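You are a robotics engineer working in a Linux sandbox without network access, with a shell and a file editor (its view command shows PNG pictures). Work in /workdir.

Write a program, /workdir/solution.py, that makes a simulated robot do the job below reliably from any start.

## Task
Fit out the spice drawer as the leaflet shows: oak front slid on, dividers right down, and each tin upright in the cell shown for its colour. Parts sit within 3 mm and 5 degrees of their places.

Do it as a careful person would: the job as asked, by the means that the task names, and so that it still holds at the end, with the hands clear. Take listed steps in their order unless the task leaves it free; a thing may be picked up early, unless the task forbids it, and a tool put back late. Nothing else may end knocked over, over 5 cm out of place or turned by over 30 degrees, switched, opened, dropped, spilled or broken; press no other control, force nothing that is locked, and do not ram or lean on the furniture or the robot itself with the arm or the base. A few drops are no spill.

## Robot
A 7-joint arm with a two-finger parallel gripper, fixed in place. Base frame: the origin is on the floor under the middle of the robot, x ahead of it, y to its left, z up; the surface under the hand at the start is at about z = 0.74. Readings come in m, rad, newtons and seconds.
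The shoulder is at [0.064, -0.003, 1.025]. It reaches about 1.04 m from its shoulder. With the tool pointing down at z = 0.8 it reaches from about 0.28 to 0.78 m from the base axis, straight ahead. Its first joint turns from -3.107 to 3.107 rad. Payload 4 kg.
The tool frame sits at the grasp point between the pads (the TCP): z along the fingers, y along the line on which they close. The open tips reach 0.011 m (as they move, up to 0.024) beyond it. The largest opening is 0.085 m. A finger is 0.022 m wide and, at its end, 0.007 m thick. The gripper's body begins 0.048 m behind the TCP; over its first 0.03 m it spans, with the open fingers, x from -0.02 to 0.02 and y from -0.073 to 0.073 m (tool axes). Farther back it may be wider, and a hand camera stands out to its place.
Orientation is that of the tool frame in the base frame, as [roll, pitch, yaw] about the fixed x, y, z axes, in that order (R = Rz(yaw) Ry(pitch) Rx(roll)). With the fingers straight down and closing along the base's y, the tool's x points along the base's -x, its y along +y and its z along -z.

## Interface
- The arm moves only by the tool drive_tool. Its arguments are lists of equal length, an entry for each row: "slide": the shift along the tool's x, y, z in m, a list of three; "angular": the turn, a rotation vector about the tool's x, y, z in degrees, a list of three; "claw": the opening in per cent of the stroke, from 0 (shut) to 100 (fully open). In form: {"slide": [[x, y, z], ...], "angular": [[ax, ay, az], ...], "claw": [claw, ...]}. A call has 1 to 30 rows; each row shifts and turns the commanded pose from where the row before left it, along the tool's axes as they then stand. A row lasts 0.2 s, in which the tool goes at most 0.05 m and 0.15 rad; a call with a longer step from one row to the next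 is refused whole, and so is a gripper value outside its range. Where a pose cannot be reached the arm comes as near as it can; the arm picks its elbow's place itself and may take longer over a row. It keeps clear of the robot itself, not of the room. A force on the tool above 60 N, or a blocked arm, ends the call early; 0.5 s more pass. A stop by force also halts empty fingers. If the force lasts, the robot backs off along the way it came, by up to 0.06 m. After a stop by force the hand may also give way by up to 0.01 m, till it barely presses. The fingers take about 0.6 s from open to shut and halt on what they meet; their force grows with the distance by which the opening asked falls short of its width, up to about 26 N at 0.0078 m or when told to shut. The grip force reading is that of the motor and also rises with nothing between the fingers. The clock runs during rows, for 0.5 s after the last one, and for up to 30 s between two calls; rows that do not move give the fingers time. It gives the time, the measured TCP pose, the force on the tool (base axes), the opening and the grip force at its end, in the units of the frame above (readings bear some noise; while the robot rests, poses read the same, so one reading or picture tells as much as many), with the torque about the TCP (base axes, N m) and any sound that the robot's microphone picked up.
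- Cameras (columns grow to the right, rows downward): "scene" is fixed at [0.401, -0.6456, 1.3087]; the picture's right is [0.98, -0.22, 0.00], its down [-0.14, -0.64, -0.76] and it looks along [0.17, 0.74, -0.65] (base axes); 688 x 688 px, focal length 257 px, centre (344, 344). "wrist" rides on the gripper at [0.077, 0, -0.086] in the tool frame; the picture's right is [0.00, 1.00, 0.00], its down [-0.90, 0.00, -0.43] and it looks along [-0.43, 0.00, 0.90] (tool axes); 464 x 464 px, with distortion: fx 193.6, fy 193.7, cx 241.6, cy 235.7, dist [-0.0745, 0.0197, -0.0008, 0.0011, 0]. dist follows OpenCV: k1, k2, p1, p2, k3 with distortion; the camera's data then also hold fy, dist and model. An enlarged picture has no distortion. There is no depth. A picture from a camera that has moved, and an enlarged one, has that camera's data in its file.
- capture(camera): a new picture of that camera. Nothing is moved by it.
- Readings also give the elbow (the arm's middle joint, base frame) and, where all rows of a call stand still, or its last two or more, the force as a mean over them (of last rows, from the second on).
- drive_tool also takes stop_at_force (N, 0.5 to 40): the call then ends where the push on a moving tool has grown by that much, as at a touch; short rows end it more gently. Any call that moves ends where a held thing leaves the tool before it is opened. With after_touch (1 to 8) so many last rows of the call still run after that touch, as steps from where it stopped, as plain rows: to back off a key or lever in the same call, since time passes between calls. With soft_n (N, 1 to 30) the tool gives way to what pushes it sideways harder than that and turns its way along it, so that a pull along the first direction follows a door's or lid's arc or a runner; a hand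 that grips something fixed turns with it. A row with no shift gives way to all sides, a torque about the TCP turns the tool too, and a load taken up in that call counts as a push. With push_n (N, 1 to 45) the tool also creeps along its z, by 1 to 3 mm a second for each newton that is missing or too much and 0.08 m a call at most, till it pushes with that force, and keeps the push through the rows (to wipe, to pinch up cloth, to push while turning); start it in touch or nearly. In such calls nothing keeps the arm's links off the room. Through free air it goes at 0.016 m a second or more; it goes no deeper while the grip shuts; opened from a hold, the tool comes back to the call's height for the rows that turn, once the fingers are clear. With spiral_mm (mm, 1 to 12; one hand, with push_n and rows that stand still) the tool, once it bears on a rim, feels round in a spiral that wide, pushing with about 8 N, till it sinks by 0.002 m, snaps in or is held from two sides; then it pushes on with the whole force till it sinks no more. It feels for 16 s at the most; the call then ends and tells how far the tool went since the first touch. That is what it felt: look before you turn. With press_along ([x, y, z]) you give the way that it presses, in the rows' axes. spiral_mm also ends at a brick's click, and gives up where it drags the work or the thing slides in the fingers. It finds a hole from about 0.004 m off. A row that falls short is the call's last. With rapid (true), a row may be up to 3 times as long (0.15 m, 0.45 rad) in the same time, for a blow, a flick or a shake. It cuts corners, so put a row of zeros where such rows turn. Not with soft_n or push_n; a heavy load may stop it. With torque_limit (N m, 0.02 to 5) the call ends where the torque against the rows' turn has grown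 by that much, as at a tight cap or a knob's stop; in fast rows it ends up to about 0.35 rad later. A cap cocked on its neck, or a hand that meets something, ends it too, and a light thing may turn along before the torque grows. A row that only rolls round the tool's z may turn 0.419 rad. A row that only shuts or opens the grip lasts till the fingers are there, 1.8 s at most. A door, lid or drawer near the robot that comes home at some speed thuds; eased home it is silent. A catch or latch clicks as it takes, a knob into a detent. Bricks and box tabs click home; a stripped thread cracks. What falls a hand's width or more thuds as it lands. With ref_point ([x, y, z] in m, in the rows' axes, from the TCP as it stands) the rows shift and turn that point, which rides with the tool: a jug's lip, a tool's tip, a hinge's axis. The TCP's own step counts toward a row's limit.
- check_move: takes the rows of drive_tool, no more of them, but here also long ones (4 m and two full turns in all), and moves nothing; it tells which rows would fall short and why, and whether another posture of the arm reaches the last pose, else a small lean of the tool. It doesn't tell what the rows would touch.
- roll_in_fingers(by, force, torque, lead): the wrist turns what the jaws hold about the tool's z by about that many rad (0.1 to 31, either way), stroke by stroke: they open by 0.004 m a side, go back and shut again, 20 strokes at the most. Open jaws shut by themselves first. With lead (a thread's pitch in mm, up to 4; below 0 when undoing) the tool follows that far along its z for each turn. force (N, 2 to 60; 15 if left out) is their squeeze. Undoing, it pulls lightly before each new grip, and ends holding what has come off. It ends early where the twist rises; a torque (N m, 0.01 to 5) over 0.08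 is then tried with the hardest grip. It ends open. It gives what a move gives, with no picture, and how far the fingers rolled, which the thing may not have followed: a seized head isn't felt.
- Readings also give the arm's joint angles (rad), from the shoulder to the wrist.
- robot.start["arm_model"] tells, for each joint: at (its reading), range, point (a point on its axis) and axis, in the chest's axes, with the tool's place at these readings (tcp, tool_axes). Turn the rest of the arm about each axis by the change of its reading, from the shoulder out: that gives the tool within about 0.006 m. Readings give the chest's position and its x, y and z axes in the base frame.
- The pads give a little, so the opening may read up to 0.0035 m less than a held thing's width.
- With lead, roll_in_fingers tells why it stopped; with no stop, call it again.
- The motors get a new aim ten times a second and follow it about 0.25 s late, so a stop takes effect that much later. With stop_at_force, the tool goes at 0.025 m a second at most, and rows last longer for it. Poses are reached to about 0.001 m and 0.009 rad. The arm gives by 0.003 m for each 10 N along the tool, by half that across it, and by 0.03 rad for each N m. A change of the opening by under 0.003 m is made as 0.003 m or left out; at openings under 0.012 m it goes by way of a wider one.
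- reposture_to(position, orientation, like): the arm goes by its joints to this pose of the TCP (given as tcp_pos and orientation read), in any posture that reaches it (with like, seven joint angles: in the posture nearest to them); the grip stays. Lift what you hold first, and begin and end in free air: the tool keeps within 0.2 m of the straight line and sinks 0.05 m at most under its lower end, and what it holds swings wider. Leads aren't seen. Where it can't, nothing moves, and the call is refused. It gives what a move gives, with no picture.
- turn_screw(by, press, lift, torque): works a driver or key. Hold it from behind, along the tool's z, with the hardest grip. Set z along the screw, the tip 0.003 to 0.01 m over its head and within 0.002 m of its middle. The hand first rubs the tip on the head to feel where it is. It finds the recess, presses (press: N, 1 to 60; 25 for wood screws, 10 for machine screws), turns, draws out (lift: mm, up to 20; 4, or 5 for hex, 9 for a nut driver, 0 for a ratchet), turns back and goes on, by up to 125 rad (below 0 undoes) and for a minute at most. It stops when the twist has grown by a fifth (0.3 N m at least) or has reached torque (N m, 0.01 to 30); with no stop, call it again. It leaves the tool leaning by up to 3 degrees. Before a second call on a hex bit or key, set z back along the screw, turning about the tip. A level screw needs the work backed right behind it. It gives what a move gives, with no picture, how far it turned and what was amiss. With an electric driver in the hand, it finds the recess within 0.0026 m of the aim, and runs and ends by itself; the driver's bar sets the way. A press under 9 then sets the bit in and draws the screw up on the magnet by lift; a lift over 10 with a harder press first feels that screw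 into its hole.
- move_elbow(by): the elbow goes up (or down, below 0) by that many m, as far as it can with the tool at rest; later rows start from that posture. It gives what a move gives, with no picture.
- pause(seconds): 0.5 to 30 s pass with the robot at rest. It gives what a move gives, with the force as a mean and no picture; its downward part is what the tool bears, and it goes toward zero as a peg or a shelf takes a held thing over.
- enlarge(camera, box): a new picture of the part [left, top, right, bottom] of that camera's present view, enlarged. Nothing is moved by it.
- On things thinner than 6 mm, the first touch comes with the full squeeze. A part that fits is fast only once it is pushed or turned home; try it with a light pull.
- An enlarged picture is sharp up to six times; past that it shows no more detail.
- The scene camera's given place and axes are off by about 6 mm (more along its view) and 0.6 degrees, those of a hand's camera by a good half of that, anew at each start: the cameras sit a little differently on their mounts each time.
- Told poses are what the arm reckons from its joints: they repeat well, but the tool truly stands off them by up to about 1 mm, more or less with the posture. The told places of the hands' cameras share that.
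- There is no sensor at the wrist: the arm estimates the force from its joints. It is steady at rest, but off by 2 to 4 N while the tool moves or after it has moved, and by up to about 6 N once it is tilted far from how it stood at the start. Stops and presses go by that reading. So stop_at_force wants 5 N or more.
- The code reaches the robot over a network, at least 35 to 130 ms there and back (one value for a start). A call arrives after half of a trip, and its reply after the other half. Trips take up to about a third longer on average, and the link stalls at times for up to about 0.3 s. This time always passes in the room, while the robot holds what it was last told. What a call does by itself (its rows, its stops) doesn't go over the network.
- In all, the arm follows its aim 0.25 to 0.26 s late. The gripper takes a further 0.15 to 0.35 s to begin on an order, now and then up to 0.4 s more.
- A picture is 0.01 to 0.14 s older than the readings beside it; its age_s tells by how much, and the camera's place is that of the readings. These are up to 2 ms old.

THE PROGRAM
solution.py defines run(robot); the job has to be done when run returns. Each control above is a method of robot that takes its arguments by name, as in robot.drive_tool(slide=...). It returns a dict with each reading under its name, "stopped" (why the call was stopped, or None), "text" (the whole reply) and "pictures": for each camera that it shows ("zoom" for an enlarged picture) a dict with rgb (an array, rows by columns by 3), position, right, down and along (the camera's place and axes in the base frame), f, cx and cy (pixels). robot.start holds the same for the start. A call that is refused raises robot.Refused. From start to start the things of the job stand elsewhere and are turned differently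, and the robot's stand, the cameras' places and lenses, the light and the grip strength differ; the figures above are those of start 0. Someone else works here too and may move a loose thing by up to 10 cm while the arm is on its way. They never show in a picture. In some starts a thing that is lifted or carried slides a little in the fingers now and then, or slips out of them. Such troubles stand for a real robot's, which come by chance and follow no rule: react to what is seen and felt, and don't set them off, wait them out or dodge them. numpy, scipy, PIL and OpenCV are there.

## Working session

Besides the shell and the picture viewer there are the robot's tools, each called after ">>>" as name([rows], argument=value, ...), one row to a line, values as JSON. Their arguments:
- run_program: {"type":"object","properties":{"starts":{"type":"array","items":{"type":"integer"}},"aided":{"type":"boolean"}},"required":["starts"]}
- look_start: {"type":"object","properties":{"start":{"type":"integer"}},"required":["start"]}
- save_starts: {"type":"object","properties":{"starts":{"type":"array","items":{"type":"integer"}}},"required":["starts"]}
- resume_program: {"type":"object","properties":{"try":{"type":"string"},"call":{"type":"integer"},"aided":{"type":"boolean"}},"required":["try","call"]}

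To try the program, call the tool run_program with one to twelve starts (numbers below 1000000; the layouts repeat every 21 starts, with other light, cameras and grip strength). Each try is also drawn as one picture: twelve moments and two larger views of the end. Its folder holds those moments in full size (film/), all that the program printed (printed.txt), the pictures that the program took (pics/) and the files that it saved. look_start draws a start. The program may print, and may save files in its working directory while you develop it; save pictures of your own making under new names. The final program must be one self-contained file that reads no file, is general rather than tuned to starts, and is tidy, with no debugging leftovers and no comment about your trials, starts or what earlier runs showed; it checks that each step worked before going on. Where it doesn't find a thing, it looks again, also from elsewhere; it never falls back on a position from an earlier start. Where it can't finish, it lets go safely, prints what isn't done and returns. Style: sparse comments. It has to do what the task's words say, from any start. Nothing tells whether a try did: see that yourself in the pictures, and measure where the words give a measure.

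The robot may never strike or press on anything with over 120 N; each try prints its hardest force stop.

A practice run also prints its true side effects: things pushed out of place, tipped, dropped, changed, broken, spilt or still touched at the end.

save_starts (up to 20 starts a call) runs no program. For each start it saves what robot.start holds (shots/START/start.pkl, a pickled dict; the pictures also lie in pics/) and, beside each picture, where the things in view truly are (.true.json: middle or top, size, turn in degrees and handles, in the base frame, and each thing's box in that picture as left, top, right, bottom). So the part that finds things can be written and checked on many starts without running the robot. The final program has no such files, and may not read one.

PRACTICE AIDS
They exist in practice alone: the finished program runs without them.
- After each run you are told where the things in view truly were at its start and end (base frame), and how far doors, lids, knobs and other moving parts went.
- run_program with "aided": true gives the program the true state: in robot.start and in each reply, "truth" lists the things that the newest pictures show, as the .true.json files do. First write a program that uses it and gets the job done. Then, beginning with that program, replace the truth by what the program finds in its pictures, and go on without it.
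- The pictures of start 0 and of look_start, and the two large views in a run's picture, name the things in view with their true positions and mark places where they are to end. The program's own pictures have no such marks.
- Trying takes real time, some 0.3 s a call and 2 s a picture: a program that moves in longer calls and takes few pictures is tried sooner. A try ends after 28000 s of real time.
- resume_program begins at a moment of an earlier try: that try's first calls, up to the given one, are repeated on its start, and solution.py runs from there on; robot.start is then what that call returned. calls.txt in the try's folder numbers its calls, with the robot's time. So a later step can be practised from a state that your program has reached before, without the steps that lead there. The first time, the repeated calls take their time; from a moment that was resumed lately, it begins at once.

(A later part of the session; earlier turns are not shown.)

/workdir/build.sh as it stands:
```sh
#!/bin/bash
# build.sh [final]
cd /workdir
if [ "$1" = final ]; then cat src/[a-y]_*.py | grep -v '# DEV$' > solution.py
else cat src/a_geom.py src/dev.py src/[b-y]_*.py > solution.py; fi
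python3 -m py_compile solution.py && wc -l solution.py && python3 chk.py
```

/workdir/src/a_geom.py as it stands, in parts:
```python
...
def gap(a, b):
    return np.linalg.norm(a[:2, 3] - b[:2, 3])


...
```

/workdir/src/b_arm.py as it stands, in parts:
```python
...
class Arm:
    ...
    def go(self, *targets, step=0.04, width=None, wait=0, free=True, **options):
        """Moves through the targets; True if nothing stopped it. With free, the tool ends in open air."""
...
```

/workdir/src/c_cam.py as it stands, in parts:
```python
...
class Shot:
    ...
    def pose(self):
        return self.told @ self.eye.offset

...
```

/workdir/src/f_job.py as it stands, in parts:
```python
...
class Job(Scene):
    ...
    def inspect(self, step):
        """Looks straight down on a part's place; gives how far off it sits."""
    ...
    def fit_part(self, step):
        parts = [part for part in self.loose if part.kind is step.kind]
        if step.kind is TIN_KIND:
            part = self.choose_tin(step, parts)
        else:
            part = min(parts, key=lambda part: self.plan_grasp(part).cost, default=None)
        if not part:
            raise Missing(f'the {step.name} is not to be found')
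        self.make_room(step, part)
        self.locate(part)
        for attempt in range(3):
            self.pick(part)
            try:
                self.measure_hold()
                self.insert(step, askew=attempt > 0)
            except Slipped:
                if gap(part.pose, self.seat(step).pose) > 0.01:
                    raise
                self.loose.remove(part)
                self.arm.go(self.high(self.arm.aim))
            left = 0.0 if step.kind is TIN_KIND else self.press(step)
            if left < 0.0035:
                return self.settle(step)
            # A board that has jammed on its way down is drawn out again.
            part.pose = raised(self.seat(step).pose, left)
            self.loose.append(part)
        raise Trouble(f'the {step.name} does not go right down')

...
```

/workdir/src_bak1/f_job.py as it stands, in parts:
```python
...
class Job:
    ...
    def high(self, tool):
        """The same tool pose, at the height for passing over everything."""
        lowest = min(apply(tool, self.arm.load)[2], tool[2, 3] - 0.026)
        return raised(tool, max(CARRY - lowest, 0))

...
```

>>> run_program(starts=[62,73,86,97,98,99,100,101,102,103])

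```text
start 62: the program ran to its end; ended at 644 s after 367 calls; force stops 0; side effects: none; picture: runs/049_start62/film.png
truly, at the start (base frame, m): oak drawer front middle [0.684, -0.375, 0.786], turned 8.0 degrees; long divider middle [0.781, -0.06, 0.767], turned -89.0 degrees; short divider middle [0.705, -0.137, 0.767], turned -89.0 degrees; short divider middle [0.704, 0.015, 0.767], turned -89.0 degrees; short divider middle [0.743, -0.136, 0.767], turned -89.0 degrees; short divider middle [0.742, 0.016, 0.767], turned -89.0 degrees; cinnamon tin middle [0.618, 0.237, 0.782], turned -140.0 degrees; paprika tin middle [0.515, 0.119, 0.782], turned -75.0 degrees; turmeric tin middle [0.482, -0.427, 0.782], turned -17.0 degrees; thyme tin middle [0.704, 0.125, 0.782], turned -89.0 degrees; cloves tin middle [0.421, 0.169, 0.782], turned 157.0 degrees; ginger tin middle [0.707, -0.245, 0.782], turned -91.0 degrees; poppy seeds tin middle [0.74, 0.194, 0.782], turned -90.0 degrees; mace tin middle [0.612, 0.105, 0.782], turned -81.0 degrees; nutmeg tin middle [0.604, -0.349, 0.782], turned -61.0 degrees; juniper tin middle [0.429, -0.338, 0.782], turned -31.0 degrees
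truly, at the end (base frame, m): oak drawer front middle [0.57, -0.269, 0.787], turned -90.0 degrees; long divider middle [0.569, -0.102, 0.769], turned 90.0 degrees; short divider middle [0.569, -0.072, 0.769], turned -180.0 degrees; short divider middle [0.569, -0.132, 0.769], turned -180.0 degrees; short divider middle [0.568, -0.012, 0.769], turned -180.0 degrees; short divider middle [0.569, -0.192, 0.769], turned -180.0 degrees; cinnamon tin middle [0.598, 0.02, 0.789], turned -118.0 degrees; paprika tin middle [0.599, -0.041, 0.789], turned -135.0 degrees; turmeric tin middle [0.6, -0.101, 0.789], turned -17.0 degrees; thyme tin middle [0.599, -0.162, 0.789], turned -145.0 degrees; cloves tin middle [0.6, -0.221, 0.789], turned 87.0 degrees; ginger tin middle [0.538, 0.018, 0.789], turned -25.0 degrees; poppy seeds tin middle [0.538, -0.042, 0.789], turned -150.0 degrees; mace tin middle [0.539, -0.102, 0.789], turned 179.0 degrees; nutmeg tin middle [0.538, -0.162, 0.789], turned -72.0 degrees; juniper tin middle [0.539, -0.222, 0.789], turned -33.0 degrees
The drawer is fitted out.

start 73: the program ran to its end; ended at 836 s after 441 calls; force stops 0; side effects: none; picture: runs/049_start73/film.png
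truly, at the start (base frame, m): oak drawer front middle [0.711, -0.399, 0.786], turned -7.0 degrees; long divider middle [0.746, -0.053, 0.767], turned -89.0 degrees; short divider middle [0.67, -0.13, 0.767], turned -89.0 degrees; short divider middle [0.669, 0.022, 0.767], turned -89.0 degrees; short divider middle [0.708, -0.129, 0.767], turned -89.0 degrees; short divider middle [0.707, 0.023, 0.767], turned -89.0 degrees; cinnamon tin middle [0.603, 0.206, 0.782], turned -89.0 degrees; paprika tin middle [0.425, 0.091, 0.782], turned -92.0 degrees; turmeric tin middle [0.513, -0.486, 0.782], turned -43.0 degrees; thyme tin middle [0.688, 0.135, 0.782], turned -73.0 degrees; cloves tin middle [0.431, 0.202, 0.782], turned -33.0 degrees; ginger tin middle [0.624, -0.356, 0.782], turned -40.0 degrees; poppy seeds tin middle [0.794, 0.201, 0.782], turned -141.0 degrees; mace tin middle [0.609, 0.102, 0.782], turned -81.0 degrees; nutmeg tin middle [0.539, -0.39, 0.782], turned -86.0 degrees; juniper tin middle [0.435, -0.365, 0.782], turned -53.0 degrees
truly, at the end (base frame, m): oak drawer front middle [0.573, -0.276, 0.787], turned -90.0 degrees; long divider middle [0.573, -0.109, 0.769], turned 90.0 degrees; short divider middle [0.573, -0.139, 0.769], turned 180.0 degrees; short divider middle [0.573, -0.199, 0.769], turned 180.0 degrees; short divider middle [0.574, -0.019, 0.769], turned 180.0 degrees; short divider middle [0.573, -0.079, 0.769], turned 180.0 degrees; cinnamon tin middle [0.606, 0.011, 0.789], turned -70.0 degrees; paprika tin middle [0.605, -0.05, 0.789], turned -151.0 degrees; turmeric tin middle [0.605, -0.109, 0.789], turned -42.0 degrees; thyme tin middle [0.604, -0.17, 0.789], turned -25.0 degrees; cloves tin middle [0.602, -0.23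, 0.789], turned -108.0 degrees; ginger tin middle [0.544, 0.013, 0.789], turned 37.0 degrees; poppy seeds tin middle [0.545, -0.05, 0.789], turned 158.0 degrees; mace tin middle [0.543, -0.109, 0.789], turned -167.0 degrees; nutmeg tin middle [0.543, -0.169, 0.789], turned -92.0 degrees; juniper tin middle [0.542, -0.229, 0.789], turned -55.0 degrees
thyme tin: the tin slipped out of the fingers
The drawer is fitted out.

start 86: the program ran to its end; ended at 673 s after 375 calls; force stops 0; side effects: none; picture: runs/049_start86/film.png
truly, at the start (base frame, m): oak drawer front middle [0.775, -0.306, 0.786], turned 9.0 degrees; long divider middle [0.788, -0.021, 0.767], turned -90.0 degrees; short divider middle [0.712, -0.097, 0.767], turned -90.0 degrees; short divider middle [0.712, 0.055, 0.767], turned -90.0 degrees; short divider middle [0.75, -0.097, 0.767], turned -90.0 degrees; short divider middle [0.75, 0.055, 0.767], turned -90.0 degrees; cinnamon tin middle [0.649, 0.264, 0.782], turned 63.0 degrees; paprika tin middle [0.508, 0.16, 0.782], turned -129.0 degrees; turmeric tin middle [0.479, -0.436, 0.782], turned -60.0 degrees; thyme tin middle [0.728, 0.168, 0.782], turned -81.0 degrees; cloves tin middle [0.419, 0.277, 0.782], turned -52.0 degrees; ginger tin middle [0.664, -0.307, 0.782], turned -153.0 degrees; poppy seeds tin middle [0.745, 0.242, 0.782], turned -81.0 degrees; mace tin middle [0.609, 0.178, 0.782], turned -102.0 degrees; nutmeg tin middle [0.539, -0.304, 0.782], turned -74.0 degrees; juniper tin middle [0.45, -0.283, 0.782], turned -80.0 degrees
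truly, at the end (base frame, m): oak drawer front middle [0.573, -0.23, 0.787], turned -90.0 degrees; long divider middle [0.574, -0.063, 0.769], turned 90.0 degrees; short divider middle [0.574, 0.027, 0.769], turned 180.0 degrees; short divider middle [0.574, -0.093, 0.769], turned 180.0 degrees; short divider middle [0.574, -0.033, 0.769], turned 180.0 degrees; short divider middle [0.573, -0.153, 0.769], turned 180.0 degrees; cinnamon tin middle [0.606, 0.057, 0.789], turned 84.0 degrees; paprika tin middle [0.605, -0.005, 0.789], turned 166.0 degrees; turmeric tin middle [0.603, -0.063, 0.789], turned -59.0 degrees; thyme tin middle [0.605, -0.123, 0.789], turned -156.0 degrees; cloves tin middle [0.603, -0.183, 0.789], turned -135.0 degrees; ginger tin middle [0.544, 0.058, 0.789], turned -82.0 degrees; poppy seeds tin middle [0.544, -0.003, 0.789], turned -146.0 degrees; mace tin middle [0.544, -0.063, 0.789], turned -165.0 degrees; nutmeg tin middle [0.543, -0.123, 0.789], turned -87.0 degrees; juniper tin middle [0.542, -0.183, 0.789], turned -89.0 degrees
The drawer is fitted out.

start 97: the program ran to its end; ended at 695 s after 375 calls; force stops 0; side effects: none; picture: runs/049_start97/film.png
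truly, at the start (base frame, m): oak drawer front middle [0.755, -0.444, 0.786], turned -16.0 degrees; long divider middle [0.756, -0.095, 0.767], turned -87.0 degrees; short divider middle [0.684, -0.175, 0.767], turned -87.0 degrees; short divider middle [0.676, -0.023, 0.767], turned -87.0 degrees; short divider middle [0.721, -0.173, 0.767], turned -87.0 degrees; short divider middle [0.714, -0.021, 0.767], turned -87.0 degrees; cinnamon tin middle [0.506, 0.075, 0.782], turned -97.0 degrees; paprika tin middle [0.417, 0.066, 0.782], turned -77.0 degrees; turmeric tin middle [0.509, -0.525, 0.782], turned -104.0 degrees; thyme tin middle [0.688, 0.085, 0.782], turned -73.0 degrees; cloves tin middle [0.508, 0.153, 0.782], turned -48.0 degrees; ginger tin middle [0.652, -0.386, 0.782], turned -136.0 degrees; poppy seeds tin middle [0.723, 0.183, 0.782], turned -123.0 degrees; mace tin middle [0.611, 0.075, 0.782], turned -86.0 degrees; nutmeg tin middle [0.646, -0.517, 0.782], turned -106.0 degrees; juniper tin middle [0.426, -0.43, 0.782], turned -20.0 degrees
truly, at the end (base frame, m): oak drawer front middle [0.571, -0.33, 0.787], turned -90.0 degrees; long divider middle [0.571, -0.163, 0.769], turned 90.0 degrees; short divider middle [0.571, -0.194, 0.769], turned 180.0 degrees; short divider middle [0.572, -0.073, 0.769], turned 180.0 degrees; short divider middle [0.571, -0.253, 0.769], turned 180.0 degrees; short divider middle [0.572, -0.133, 0.769], turned 180.0 degrees; cinnamon tin middle [0.602, -0.045, 0.789], turned 179.0 degrees; paprika tin middle [0.602, -0.103, 0.789], turned -132.0 degrees; turmeric tin middle [0.601, -0.164, 0.789], turned -100.0 degrees; thyme tin middle [0.602, -0.224, 0.789], turned -126.0 degrees; cloves tin middle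 [0.601, -0.282, 0.789], turned -111.0 degrees; ginger tin middle [0.542, -0.044, 0.789], turned -133.0 degrees; poppy seeds tin middle [0.542, -0.103, 0.789], turned 176.0 degrees; mace tin middle [0.542, -0.163, 0.789], turned -139.0 degrees; nutmeg tin middle [0.542, -0.223, 0.789], turned -110.0 degrees; juniper tin middle [0.541, -0.283, 0.789], turned -16.0 degrees
The drawer is fitted out.

start 98: the program ran to its end; ended at 702 s after 404 calls; force stops 0; side effects: none; picture: runs/049_start98/film.png
truly, at the start (base frame, m): oak drawer front middle [0.757, -0.281, 0.786], turned -3.0 degrees; long divider middle [0.768, -0.033, 0.767], turned -85.0 degrees; short divider middle [0.699, -0.115, 0.767], turned -85.0 degrees; short divider middle [0.686, 0.036, 0.767], turned -85.0 degrees; short divider middle [0.737, -0.112, 0.767], turned -85.0 degrees; short divider middle [0.724, 0.039, 0.767], turned -85.0 degrees; cinnamon tin middle [0.541, 0.189, 0.782], turned -108.0 degrees; paprika tin middle [0.394, 0.081, 0.782], turned -70.0 degrees; turmeric tin middle [0.527, -0.413, 0.782], turned -56.0 degrees; thyme tin middle [0.748, 0.188, 0.782], turned -64.0 degrees; cloves tin middle [0.562, 0.294, 0.782], turned -93.0 degrees; ginger tin middle [0.694, -0.265, 0.782], turned -100.0 degrees; poppy seeds tin middle [0.719, 0.304, 0.782], turned -86.0 degrees; mace tin middle [0.657, 0.177, 0.782], turned -110.0 degrees; nutmeg tin middle [0.695, -0.343, 0.782], turned -94.0 degrees; juniper tin middle [0.59, -0.287, 0.782], turned -81.0 degrees
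truly, at the end (base frame, m): oak drawer front middle [0.569, -0.229, 0.787], turned -90.0 degrees; long divider middle [0.569, -0.062, 0.769], turned 90.0 degrees; short divider middle [0.568, -0.092, 0.769], turned -180.0 degrees; short divider middle [0.569, 0.028, 0.769], turned 180.0 degrees; short divider middle [0.569, -0.151, 0.769], turned -180.0 degrees; short divider middle [0.569, -0.032, 0.769], turned 180.0 degrees; cinnamon tin middle [0.599, 0.058, 0.789], turned -85.0 degrees; paprika tin middle [0.599, -0.002, 0.789], turned -129.0 degrees; turmeric tin middle [0.599, -0.062, 0.789], turned -60.0 degrees; thyme tin middle [0.599, -0.122, 0.789], turned -125.0 degrees; cloves tin middle [0.598, -0.181, 0.789], turned -169.0 degrees; ginger tin middle [0.539, 0.059, 0.789], turned -18.0 degrees; poppy seeds tin middle [0.537, -0.001, 0.789], turned -156.0 degrees; mace tin middle [0.538, -0.062, 0.789], turned -175.0 degrees; nutmeg tin middle [0.537, -0.121, 0.789], turned -111.0 degrees; juniper tin middle [0.538, -0.181, 0.789], turned -54.0 degrees
oak front: the oak front slipped out of the fingers
The drawer is fitted out.

start 99: the program ran to its end; ended at 678 s after 389 calls; force stops 0; side effects: none; picture: runs/049_start99/film.png
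truly, at the start (base frame, m): oak drawer front middle [0.747, -0.422, 0.786], turned -8.0 degrees; long divider middle [0.754, -0.177, 0.767], turned -84.0 degrees; short divider middle [0.687, -0.26, 0.767], turned -84.0 degrees; short divider middle [0.671, -0.109, 0.767], turned -84.0 degrees; short divider middle [0.724, -0.256, 0.767], turned -84.0 degrees; short divider middle [0.708, -0.105, 0.767], turned -84.0 degrees; cinnamon tin middle [0.626, 0.149, 0.782], turned -103.0 degrees; paprika tin middle [0.436, 0.009, 0.782], turned -111.0 degrees; turmeric tin middle [0.505, -0.549, 0.782], turned -101.0 degrees; thyme tin middle [0.72, 0.02, 0.782], turned -81.0 degrees; cloves tin middle [0.546, 0.017, 0.782], turned -56.0 degrees; ginger tin middle [0.619, -0.459, 0.782], turned -145.0 degrees; poppy seeds tin middle [0.719, 0.113, 0.782], turned -132.0 degrees; mace tin middle [0.643, 0.029, 0.782], turned -70.0 degrees; nutmeg tin middle [0.66, -0.555, 0.782], turned -81.0 degrees; juniper tin middle [0.452, -0.472, 0.782], turned -82.0 degrees
truly, at the end (base frame, m): oak drawer front middle [0.568, -0.374, 0.787], turned -90.0 degrees; long divider middle [0.567, -0.207, 0.769], turned 90.0 degrees; short divider middle [0.567, -0.237, 0.769], turned -180.0 degrees; short divider middle [0.567, -0.297, 0.769], turned -180.0 degrees; short divider middle [0.567, -0.177, 0.769], turned -180.0 degrees; short divider middle [0.567, -0.117, 0.769], turned -180.0 degrees; cinnamon tin middle [0.597, -0.087, 0.789], turned -162.0 degrees; paprika tin middle [0.596, -0.146, 0.789], turned -162.0 degrees; turmeric tin middle [0.598, -0.206, 0.789], turned -94.0 degrees; thyme tin middle [0.598, -0.267, 0.789], turned -138.0 degrees; cloves tin middle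 [0.598, -0.326, 0.789], turned -103.0 degrees; ginger tin middle [0.537, -0.086, 0.789], turned -150.0 degrees; poppy seeds tin middle [0.537, -0.147, 0.789], turned 173.0 degrees; mace tin middle [0.537, -0.206, 0.789], turned -117.0 degrees; nutmeg tin middle [0.537, -0.267, 0.789], turned -83.0 degrees; juniper tin middle [0.538, -0.327, 0.789], turned -77.0 degrees
thyme tin: the tin is no longer where it was
The drawer is fitted out.

start 100: the program ran to its end; ended at 685 s after 377 calls; force stops 0; side effects: none; picture: runs/049_start100/film.png
truly, at the start (base frame, m): oak drawer front middle [0.737, -0.427, 0.786], turned 29.0 degrees; long divider middle [0.769, -0.155, 0.767], turned -83.0 degrees; short divider middle [0.703, -0.24, 0.767], turned -83.0 degrees; short divider middle [0.684, -0.089, 0.767], turned -83.0 degrees; short divider middle [0.741, -0.235, 0.767], turned -83.0 degrees; short divider middle [0.722, -0.084, 0.767], turned -83.0 degrees; cinnamon tin middle [0.614, 0.117, 0.782], turned -103.0 degrees; paprika tin middle [0.469, 0.026, 0.782], turned -105.0 degrees; turmeric tin middle [0.465, -0.557, 0.782], turned -118.0 degrees; thyme tin middle [0.686, 0.024, 0.782], turned -82.0 degrees; cloves tin middle [0.472, 0.103, 0.782], turned -63.0 degrees; ginger tin middle [0.637, -0.445, 0.782], turned -127.0 degrees; poppy seeds tin middle [0.714, 0.11, 0.782], turned -103.0 degrees; mace tin middle [0.611, -0.009, 0.782], turned -88.0 degrees; nutmeg tin middle [0.545, -0.578, 0.782], turned 175.0 degrees; juniper tin middle [0.514, -0.437, 0.782], turned -17.0 degrees
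truly, at the end (base frame, m): oak drawer front middle [0.572, -0.369, 0.787], turned -90.0 degrees; long divider middle [0.571, -0.202, 0.769], turned 90.0 degrees; short divider middle [0.572, -0.292, 0.769], turned -180.0 degrees; short divider middle [0.571, -0.112, 0.769], turned -180.0 degrees; short divider middle [0.572, -0.232, 0.769], turned -180.0 degrees; short divider middle [0.572, -0.172, 0.769], turned -180.0 degrees; cinnamon tin middle [0.602, -0.081, 0.789], turned -159.0 degrees; paprika tin middle [0.602, -0.141, 0.789], turned 177.0 degrees; turmeric tin middle [0.601, -0.202, 0.789], turned -109.0 degrees; thyme tin middle [0.602, -0.261, 0.789], turned -129.0 degrees; cloves tin middle [0.602, -0.321, 0.789], turned -122.0 degrees; ginger tin middle [0.54, -0.082, 0.789], turned -134.0 degrees; poppy seeds tin middle [0.54, -0.141, 0.789], turned -157.0 degrees; mace tin middle [0.542, -0.202, 0.789], turned -57.0 degrees; nutmeg tin middle [0.542, -0.262, 0.789], turned -180.0 degrees; juniper tin middle [0.541, -0.322, 0.789], turned -3.0 degrees
The drawer is fitted out.

start 101: the program ran to its end; ended at 684 s after 389 calls; force stops 0; side effects: none; picture: runs/049_start101/film.png
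truly, at the start (base frame, m): oak drawer front middle [0.788, -0.27, 0.786], turned 13.0 degrees; long divider middle [0.748, 0.019, 0.767], turned -87.0 degrees; short divider middle [0.676, -0.061, 0.767], turned -87.0 degrees; short divider middle [0.668, 0.091, 0.767], turned -87.0 degrees; short divider middle [0.714, -0.059, 0.767], turned -87.0 degrees; short divider middle [0.706, 0.093, 0.767], turned -87.0 degrees; cinnamon tin middle [0.611, 0.341, 0.782], turned -94.0 degrees; paprika tin middle [0.432, 0.162, 0.782], turned -107.0 degrees; turmeric tin middle [0.524, -0.385, 0.782], turned -91.0 degrees; thyme tin middle [0.674, 0.239, 0.782], turned -85.0 degrees; cloves tin middle [0.447, 0.283, 0.782], turned -65.0 degrees; ginger tin middle [0.695, -0.244, 0.782], turned -114.0 degrees; poppy seeds tin middle [0.717, 0.319, 0.782], turned -141.0 degrees; mace tin middle [0.608, 0.235, 0.782], turned -90.0 degrees; nutmeg tin middle [0.679, -0.328, 0.782], turned -101.0 degrees; juniper tin middle [0.606, -0.249, 0.782], turned -44.0 degrees
truly, at the end (base frame, m): oak drawer front middle [0.569, -0.173, 0.787], turned -90.0 degrees; long divider middle [0.569, -0.006, 0.769], turned 90.0 degrees; short divider middle [0.569, -0.035, 0.769], turned -180.0 degrees; short divider middle [0.568, -0.096, 0.769], turned 180.0 degrees; short divider middle [0.569, 0.085, 0.769], turned -180.0 degrees; short divider middle [0.569, 0.024, 0.769], turned -180.0 degrees; cinnamon tin middle [0.598, 0.115, 0.789], turned -80.0 degrees; paprika tin middle [0.598, 0.056, 0.789], turned -86.0 degrees; turmeric tin middle [0.6, -0.005, 0.789], turned -96.0 degrees; thyme tin middle [0.6, -0.065, 0.789], turned -151.0 degrees; cloves tin middle [0.598,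 -0.125, 0.789], turned -146.0 degrees; ginger tin middle [0.539, 0.114, 0.789], turned -48.0 degrees; poppy seeds tin middle [0.539, 0.054, 0.789], turned -122.0 degrees; mace tin middle [0.539, -0.005, 0.789], turned -158.0 degrees; nutmeg tin middle [0.539, -0.065, 0.789], turned -119.0 degrees; juniper tin middle [0.539, -0.126, 0.789], turned -11.0 degrees
juniper tin: the tin is no longer where it was
The drawer is fitted out.

start 102: the program ran to its end; ended at 944 s after 486 calls; force stops 0; side effects: none; picture: runs/049_start102/film.png
truly, at the start (base frame, m): oak drawer front middle [0.764, -0.351, 0.786], turned -11.0 degrees; long divider middle [0.787, -0.088, 0.767], turned -96.0 degrees; short divider middle [0.703, -0.156, 0.767], turned -96.0 degrees; short divider middle [0.719, -0.005, 0.767], turned -96.0 degrees; short divider middle [0.741, -0.16, 0.767], turned -96.0 degrees; short divider middle [0.757, -0.008, 0.767], turned -96.0 degrees; cinnamon tin middle [0.62, 0.241, 0.782], turned -112.0 degrees; paprika tin middle [0.521, 0.114, 0.782], turned -87.0 degrees; turmeric tin middle [0.53, -0.419, 0.782], turned -95.0 degrees; thyme tin middle [0.687, 0.159, 0.782], turned -76.0 degrees; cloves tin middle [0.47, 0.229, 0.782], turned -85.0 degrees; ginger tin middle [0.666, -0.355, 0.782], turned -50.0 degrees; poppy seeds tin middle [0.756, 0.249, 0.782], turned 3.0 degrees; mace tin middle [0.61, 0.104, 0.782], turned -93.0 degrees; nutmeg tin middle [0.55, -0.332, 0.782], turned -54.0 degrees; juniper tin middle [0.422, -0.328, 0.782], turned 141.0 degrees
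truly, at the end (base frame, m): oak drawer front middle [0.566, -0.276, 0.787], turned -90.0 degrees; long divider middle [0.566, -0.109, 0.769], turned 90.0 degrees; short divider middle [0.566, -0.019, 0.769], turned 180.0 degrees; short divider middle [0.566, -0.079, 0.769], turned -180.0 degrees; short divider middle [0.566, -0.199, 0.769], turned -180.0 degrees; short divider middle [0.566, -0.139, 0.769], turned 180.0 degrees; cinnamon tin middle [0.596, 0.01, 0.789], turned -90.0 degrees; paprika tin middle [0.595, -0.048, 0.789], turned -146.0 degrees; turmeric tin middle [0.596, -0.108, 0.789], turned -98.0 degrees; thyme tin middle [0.596, -0.169, 0.789], turned -135.0 degrees; cloves tin middle [0.596, -0.228, 0.789], turned -160.0 degrees; ginger tin middle [0.536, 0.01, 0.789], turned 26.0 degrees; poppy seeds tin middle [0.537, -0.05, 0.789], turned -62.0 degrees; mace tin middle [0.536, -0.109, 0.789], turned -179.0 degrees; nutmeg tin middle [0.536, -0.169, 0.789], turned 135.0 degrees; juniper tin middle [0.536, -0.228, 0.789], turned 138.0 degrees
long divider: the long divider is not in its place
nutmeg tin: the tin slipped out of the fingers
The drawer is fitted out.

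start 103: the program ran to its end; ended at 649 s after 374 calls; force stops 0; side effects: none; picture: runs/049_start103/film.png
truly, at the start (base frame, m): oak drawer front middle [0.721, -0.31, 0.786], turned -9.0 degrees; long divider middle [0.763, 0.028, 0.767], turned -94.0 degrees; short divider middle [0.682, -0.043, 0.767], turned -94.0 degrees; short divider middle [0.693, 0.109, 0.767], turned -94.0 degrees; short divider middle [0.72, -0.045, 0.767], turned -94.0 degrees; short divider middle [0.73, 0.106, 0.767], turned -94.0 degrees; cinnamon tin middle [0.627, 0.338, 0.782], turned -125.0 degrees; paprika tin middle [0.481, 0.207, 0.782], turned -26.0 degrees; turmeric tin middle [0.415, -0.314, 0.782], turned -71.0 degrees; thyme tin middle [0.69, 0.233, 0.782], turned -84.0 degrees; cloves tin middle [0.473, 0.289, 0.782], turned -37.0 degrees; ginger tin middle [0.635, -0.238, 0.782], turned -109.0 degrees; poppy seeds tin middle [0.789, 0.223, 0.782], turned -93.0 degrees; mace tin middle [0.583, 0.236, 0.782], turned -81.0 degrees; nutmeg tin middle [0.577, -0.371, 0.782], turned -80.0 degrees; juniper tin middle [0.516, -0.239, 0.782], turned -54.0 degrees
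truly, at the end (base frame, m): oak drawer front middle [0.573, -0.176, 0.787], turned -90.0 degrees; long divider middle [0.574, -0.01, 0.769], turned 90.0 degrees; short divider middle [0.574, -0.04, 0.769], turned 180.0 degrees; short divider middle [0.574, 0.08, 0.769], turned 180.0 degrees; short divider middle [0.574, -0.1, 0.769], turned 180.0 degrees; short divider middle [0.574, 0.02, 0.769], turned 180.0 degrees; cinnamon tin middle [0.606, 0.111, 0.789], turned -111.0 degrees; paprika tin middle [0.606, 0.051, 0.789], turned -22.0 degrees; turmeric tin middle [0.605, -0.011, 0.789], turned -75.0 degrees; thyme tin middle [0.605, -0.07, 0.789], turned -149.0 degrees; cloves tin middle [0.604, -0.131, 0.789], turned -117.0 degrees; ginger tin middle [0.546, 0.112, 0.789], turned 3.0 degrees; poppy seeds tin middle [0.545, 0.051, 0.789], turned -65.0 degrees; mace tin middle [0.545, -0.011, 0.789], turned -151.0 degrees; nutmeg tin middle [0.544, -0.07, 0.789], turned -90.0 degrees; juniper tin middle [0.543, -0.13, 0.789], turned -26.0 degrees
The drawer is fitted out.
```

View /workdir/runs/049_start102/film.png

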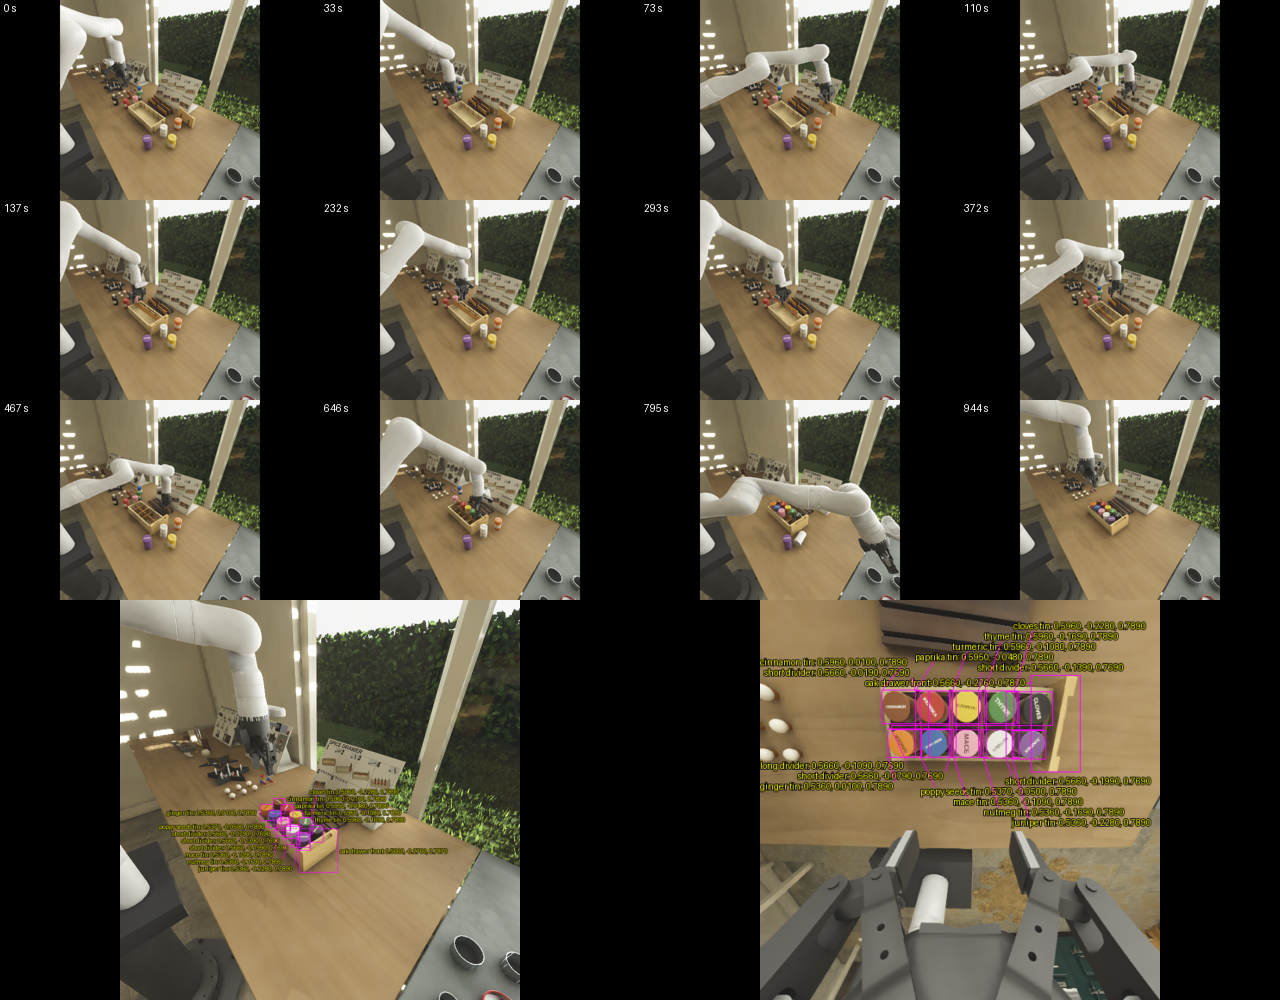

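```bash
cd /workdir; cp solution.py final_049.py; sed -n 40,110p runs/049_start102/calls.txt | cut -c1-200; ls runs/049_start102/pics | grep png | head -50 | tr '\n' ' '
```

```text
40 77.8 s drive_tool
41 79.8 s drive_tool
42 79.9 s enlarge
43 86.6 s drive_tool
44 93.0 s drive_tool
45 96.4 s drive_tool
46 98.8 s drive_tool
47 99.9 s drive_tool
48 101.7 s drive_tool
49 104.3 s drive_tool
50 105.0 s drive_tool
51 106.2 s drive_tool
52 106.2 s enlarge
53 109.8 s drive_tool
54 109.8 s enlarge
55 110.0 s enlarge
56 111.6 s drive_tool
57 115.8 s drive_tool
58 116.6 s drive_tool
59 119.1 s drive_tool
60 120.5 s drive_tool
61 122.3 s drive_tool
62 122.4 s enlarge
63 127.7 s drive_tool
64 128.5 s drive_tool
65 130.1 s drive_tool
66 133.8 s drive_tool
67 134.6 s drive_tool
68 136.2 s drive_tool
69 136.2 s enlarge
70 137.2 s drive_tool
71 138.6 s drive_tool
72 141.0 s drive_tool
73 149.1 s reposture_to
74 149.2 s enlarge
75 152.1 s drive_tool
76 152.4 s enlarge
77 154.5 s drive_tool
78 154.6 s enlarge
79 156.8 s drive_tool
80 156.8 s enlarge
81 158.5 s drive_tool
82 158.6 s enlarge
83 161.3 s drive_tool
84 161.4 s enlarge
85 163.3 s drive_tool
86 163.4 s enlarge
87 165.6 s drive_tool
88 165.6 s enlarge
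89 200.3 s drive_tool
90 200.4 s enlarge
91 204.0 s drive_tool
92 204.1 s enlarge
93 207.6 s drive_tool
94 207.7 s enlarge
95 231.6 s drive_tool
96 234.9 s drive_tool
97 235.7 s drive_tool
98 238.1 s drive_tool
99 239.4 s drive_tool
100 241.1 s drive_tool
101 246.2 s drive_tool
102 250.8 s drive_tool
103 253.7 s drive_tool
104 255.9 s drive_tool
105 257.0 s drive_tool
106 261.9 s drive_tool
107 262.0 s enlarge
108 265.6 s drive_tool
109 265.6 s enlarge
110 269.2 s drive_tool
000_scene.png 000_wrist.png 005_zoom.png 007_zoom.png 010_zoom.png 012_zoom.png 014_zoom.png 017_zoom.png 019_zoom.png 021_zoom.png 024_zoom.png 026_zoom.png 029_zoom.png 031_zoom.png 035_zoom.png 036_zoom.png 045_zoom.png 047_zoom.png 051_zoom.png 065_zoom.png 068_zoom.png 069_zoom.png 078_zoom.png 086_zoom.png 093_zoom.png 095_zoom.png 097_zoom.png 099_zoom.png 102_zoom.png 104_zoom.png 106_zoom.png 108_zoom.png 111_zoom.png 113_zoom.png 115_zoom.png 131_zoom.png 133_zoom.png 135_zoom.png 138_zoom.png 139_zoom.png 146_zoom.png 150_zoom.png 161_zoom.png 163_zoom.png 164_zoom.png 172_zoom.png 175_zoom.png 186_zoom.png 189_zoom.png 190_zoom.png 
```

```bash
cd /workdir && python3 - <<'E'
import cv2,numpy as np
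ims=[cv2.resize(cv2.imread(f'runs/049_start102/pics/{n}_zoom.png'),(400,400)) for n in ('078','086','111','113','115','131')]
cv2.imwrite('/tmp/a.png',np.vstack([np.hstack(ims[:3]),np.hstack(ims[3:])]))
E
```

```text
(no output)
```

View /tmp/a.png

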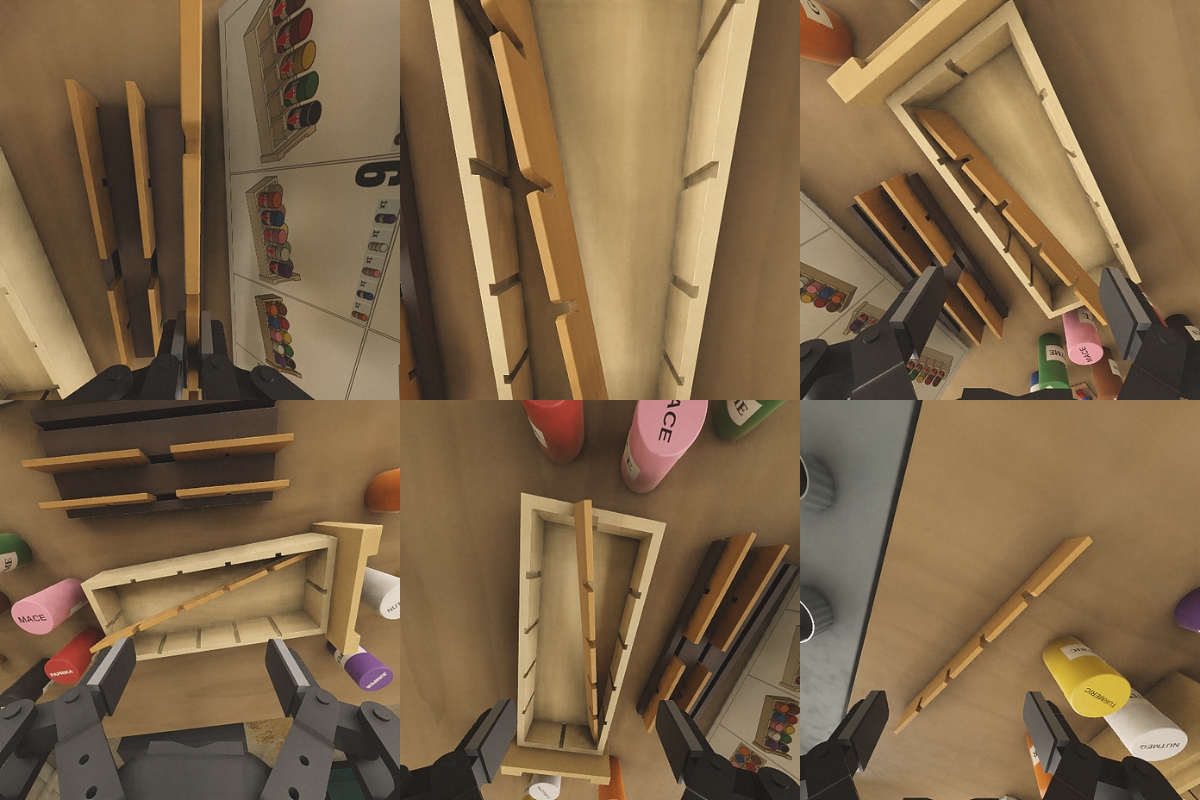

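```bash
cd /workdir && python3 - <<'E'
p='src/f_job.py'; s=open(p).read()
a='''            except Slipped:
                if gap(part.pose, self.seat(step).pose) > 0.01:
                    raise
                self.loose.remove(part)
                self.arm.go(self.high(self.arm.aim))
'''
b='''            except Slipped:
                # Right over its place, it may well have dropped in.
                seat = self.seat(step).pose
                if gap(part.pose, seat) > 0.01:
                    raise
                self.loose.remove(part)
                self.arm.go(self.high(self.arm.aim))
                if part.pose[2, 3] - seat[2, 3] > step.entry:
                    self.inspect(step)
'''
assert s.count(a)==1
open(p,'w').write(s.replace(a,b))
E
./build.sh final
```

```text
1705 solution.py
unused: []
```

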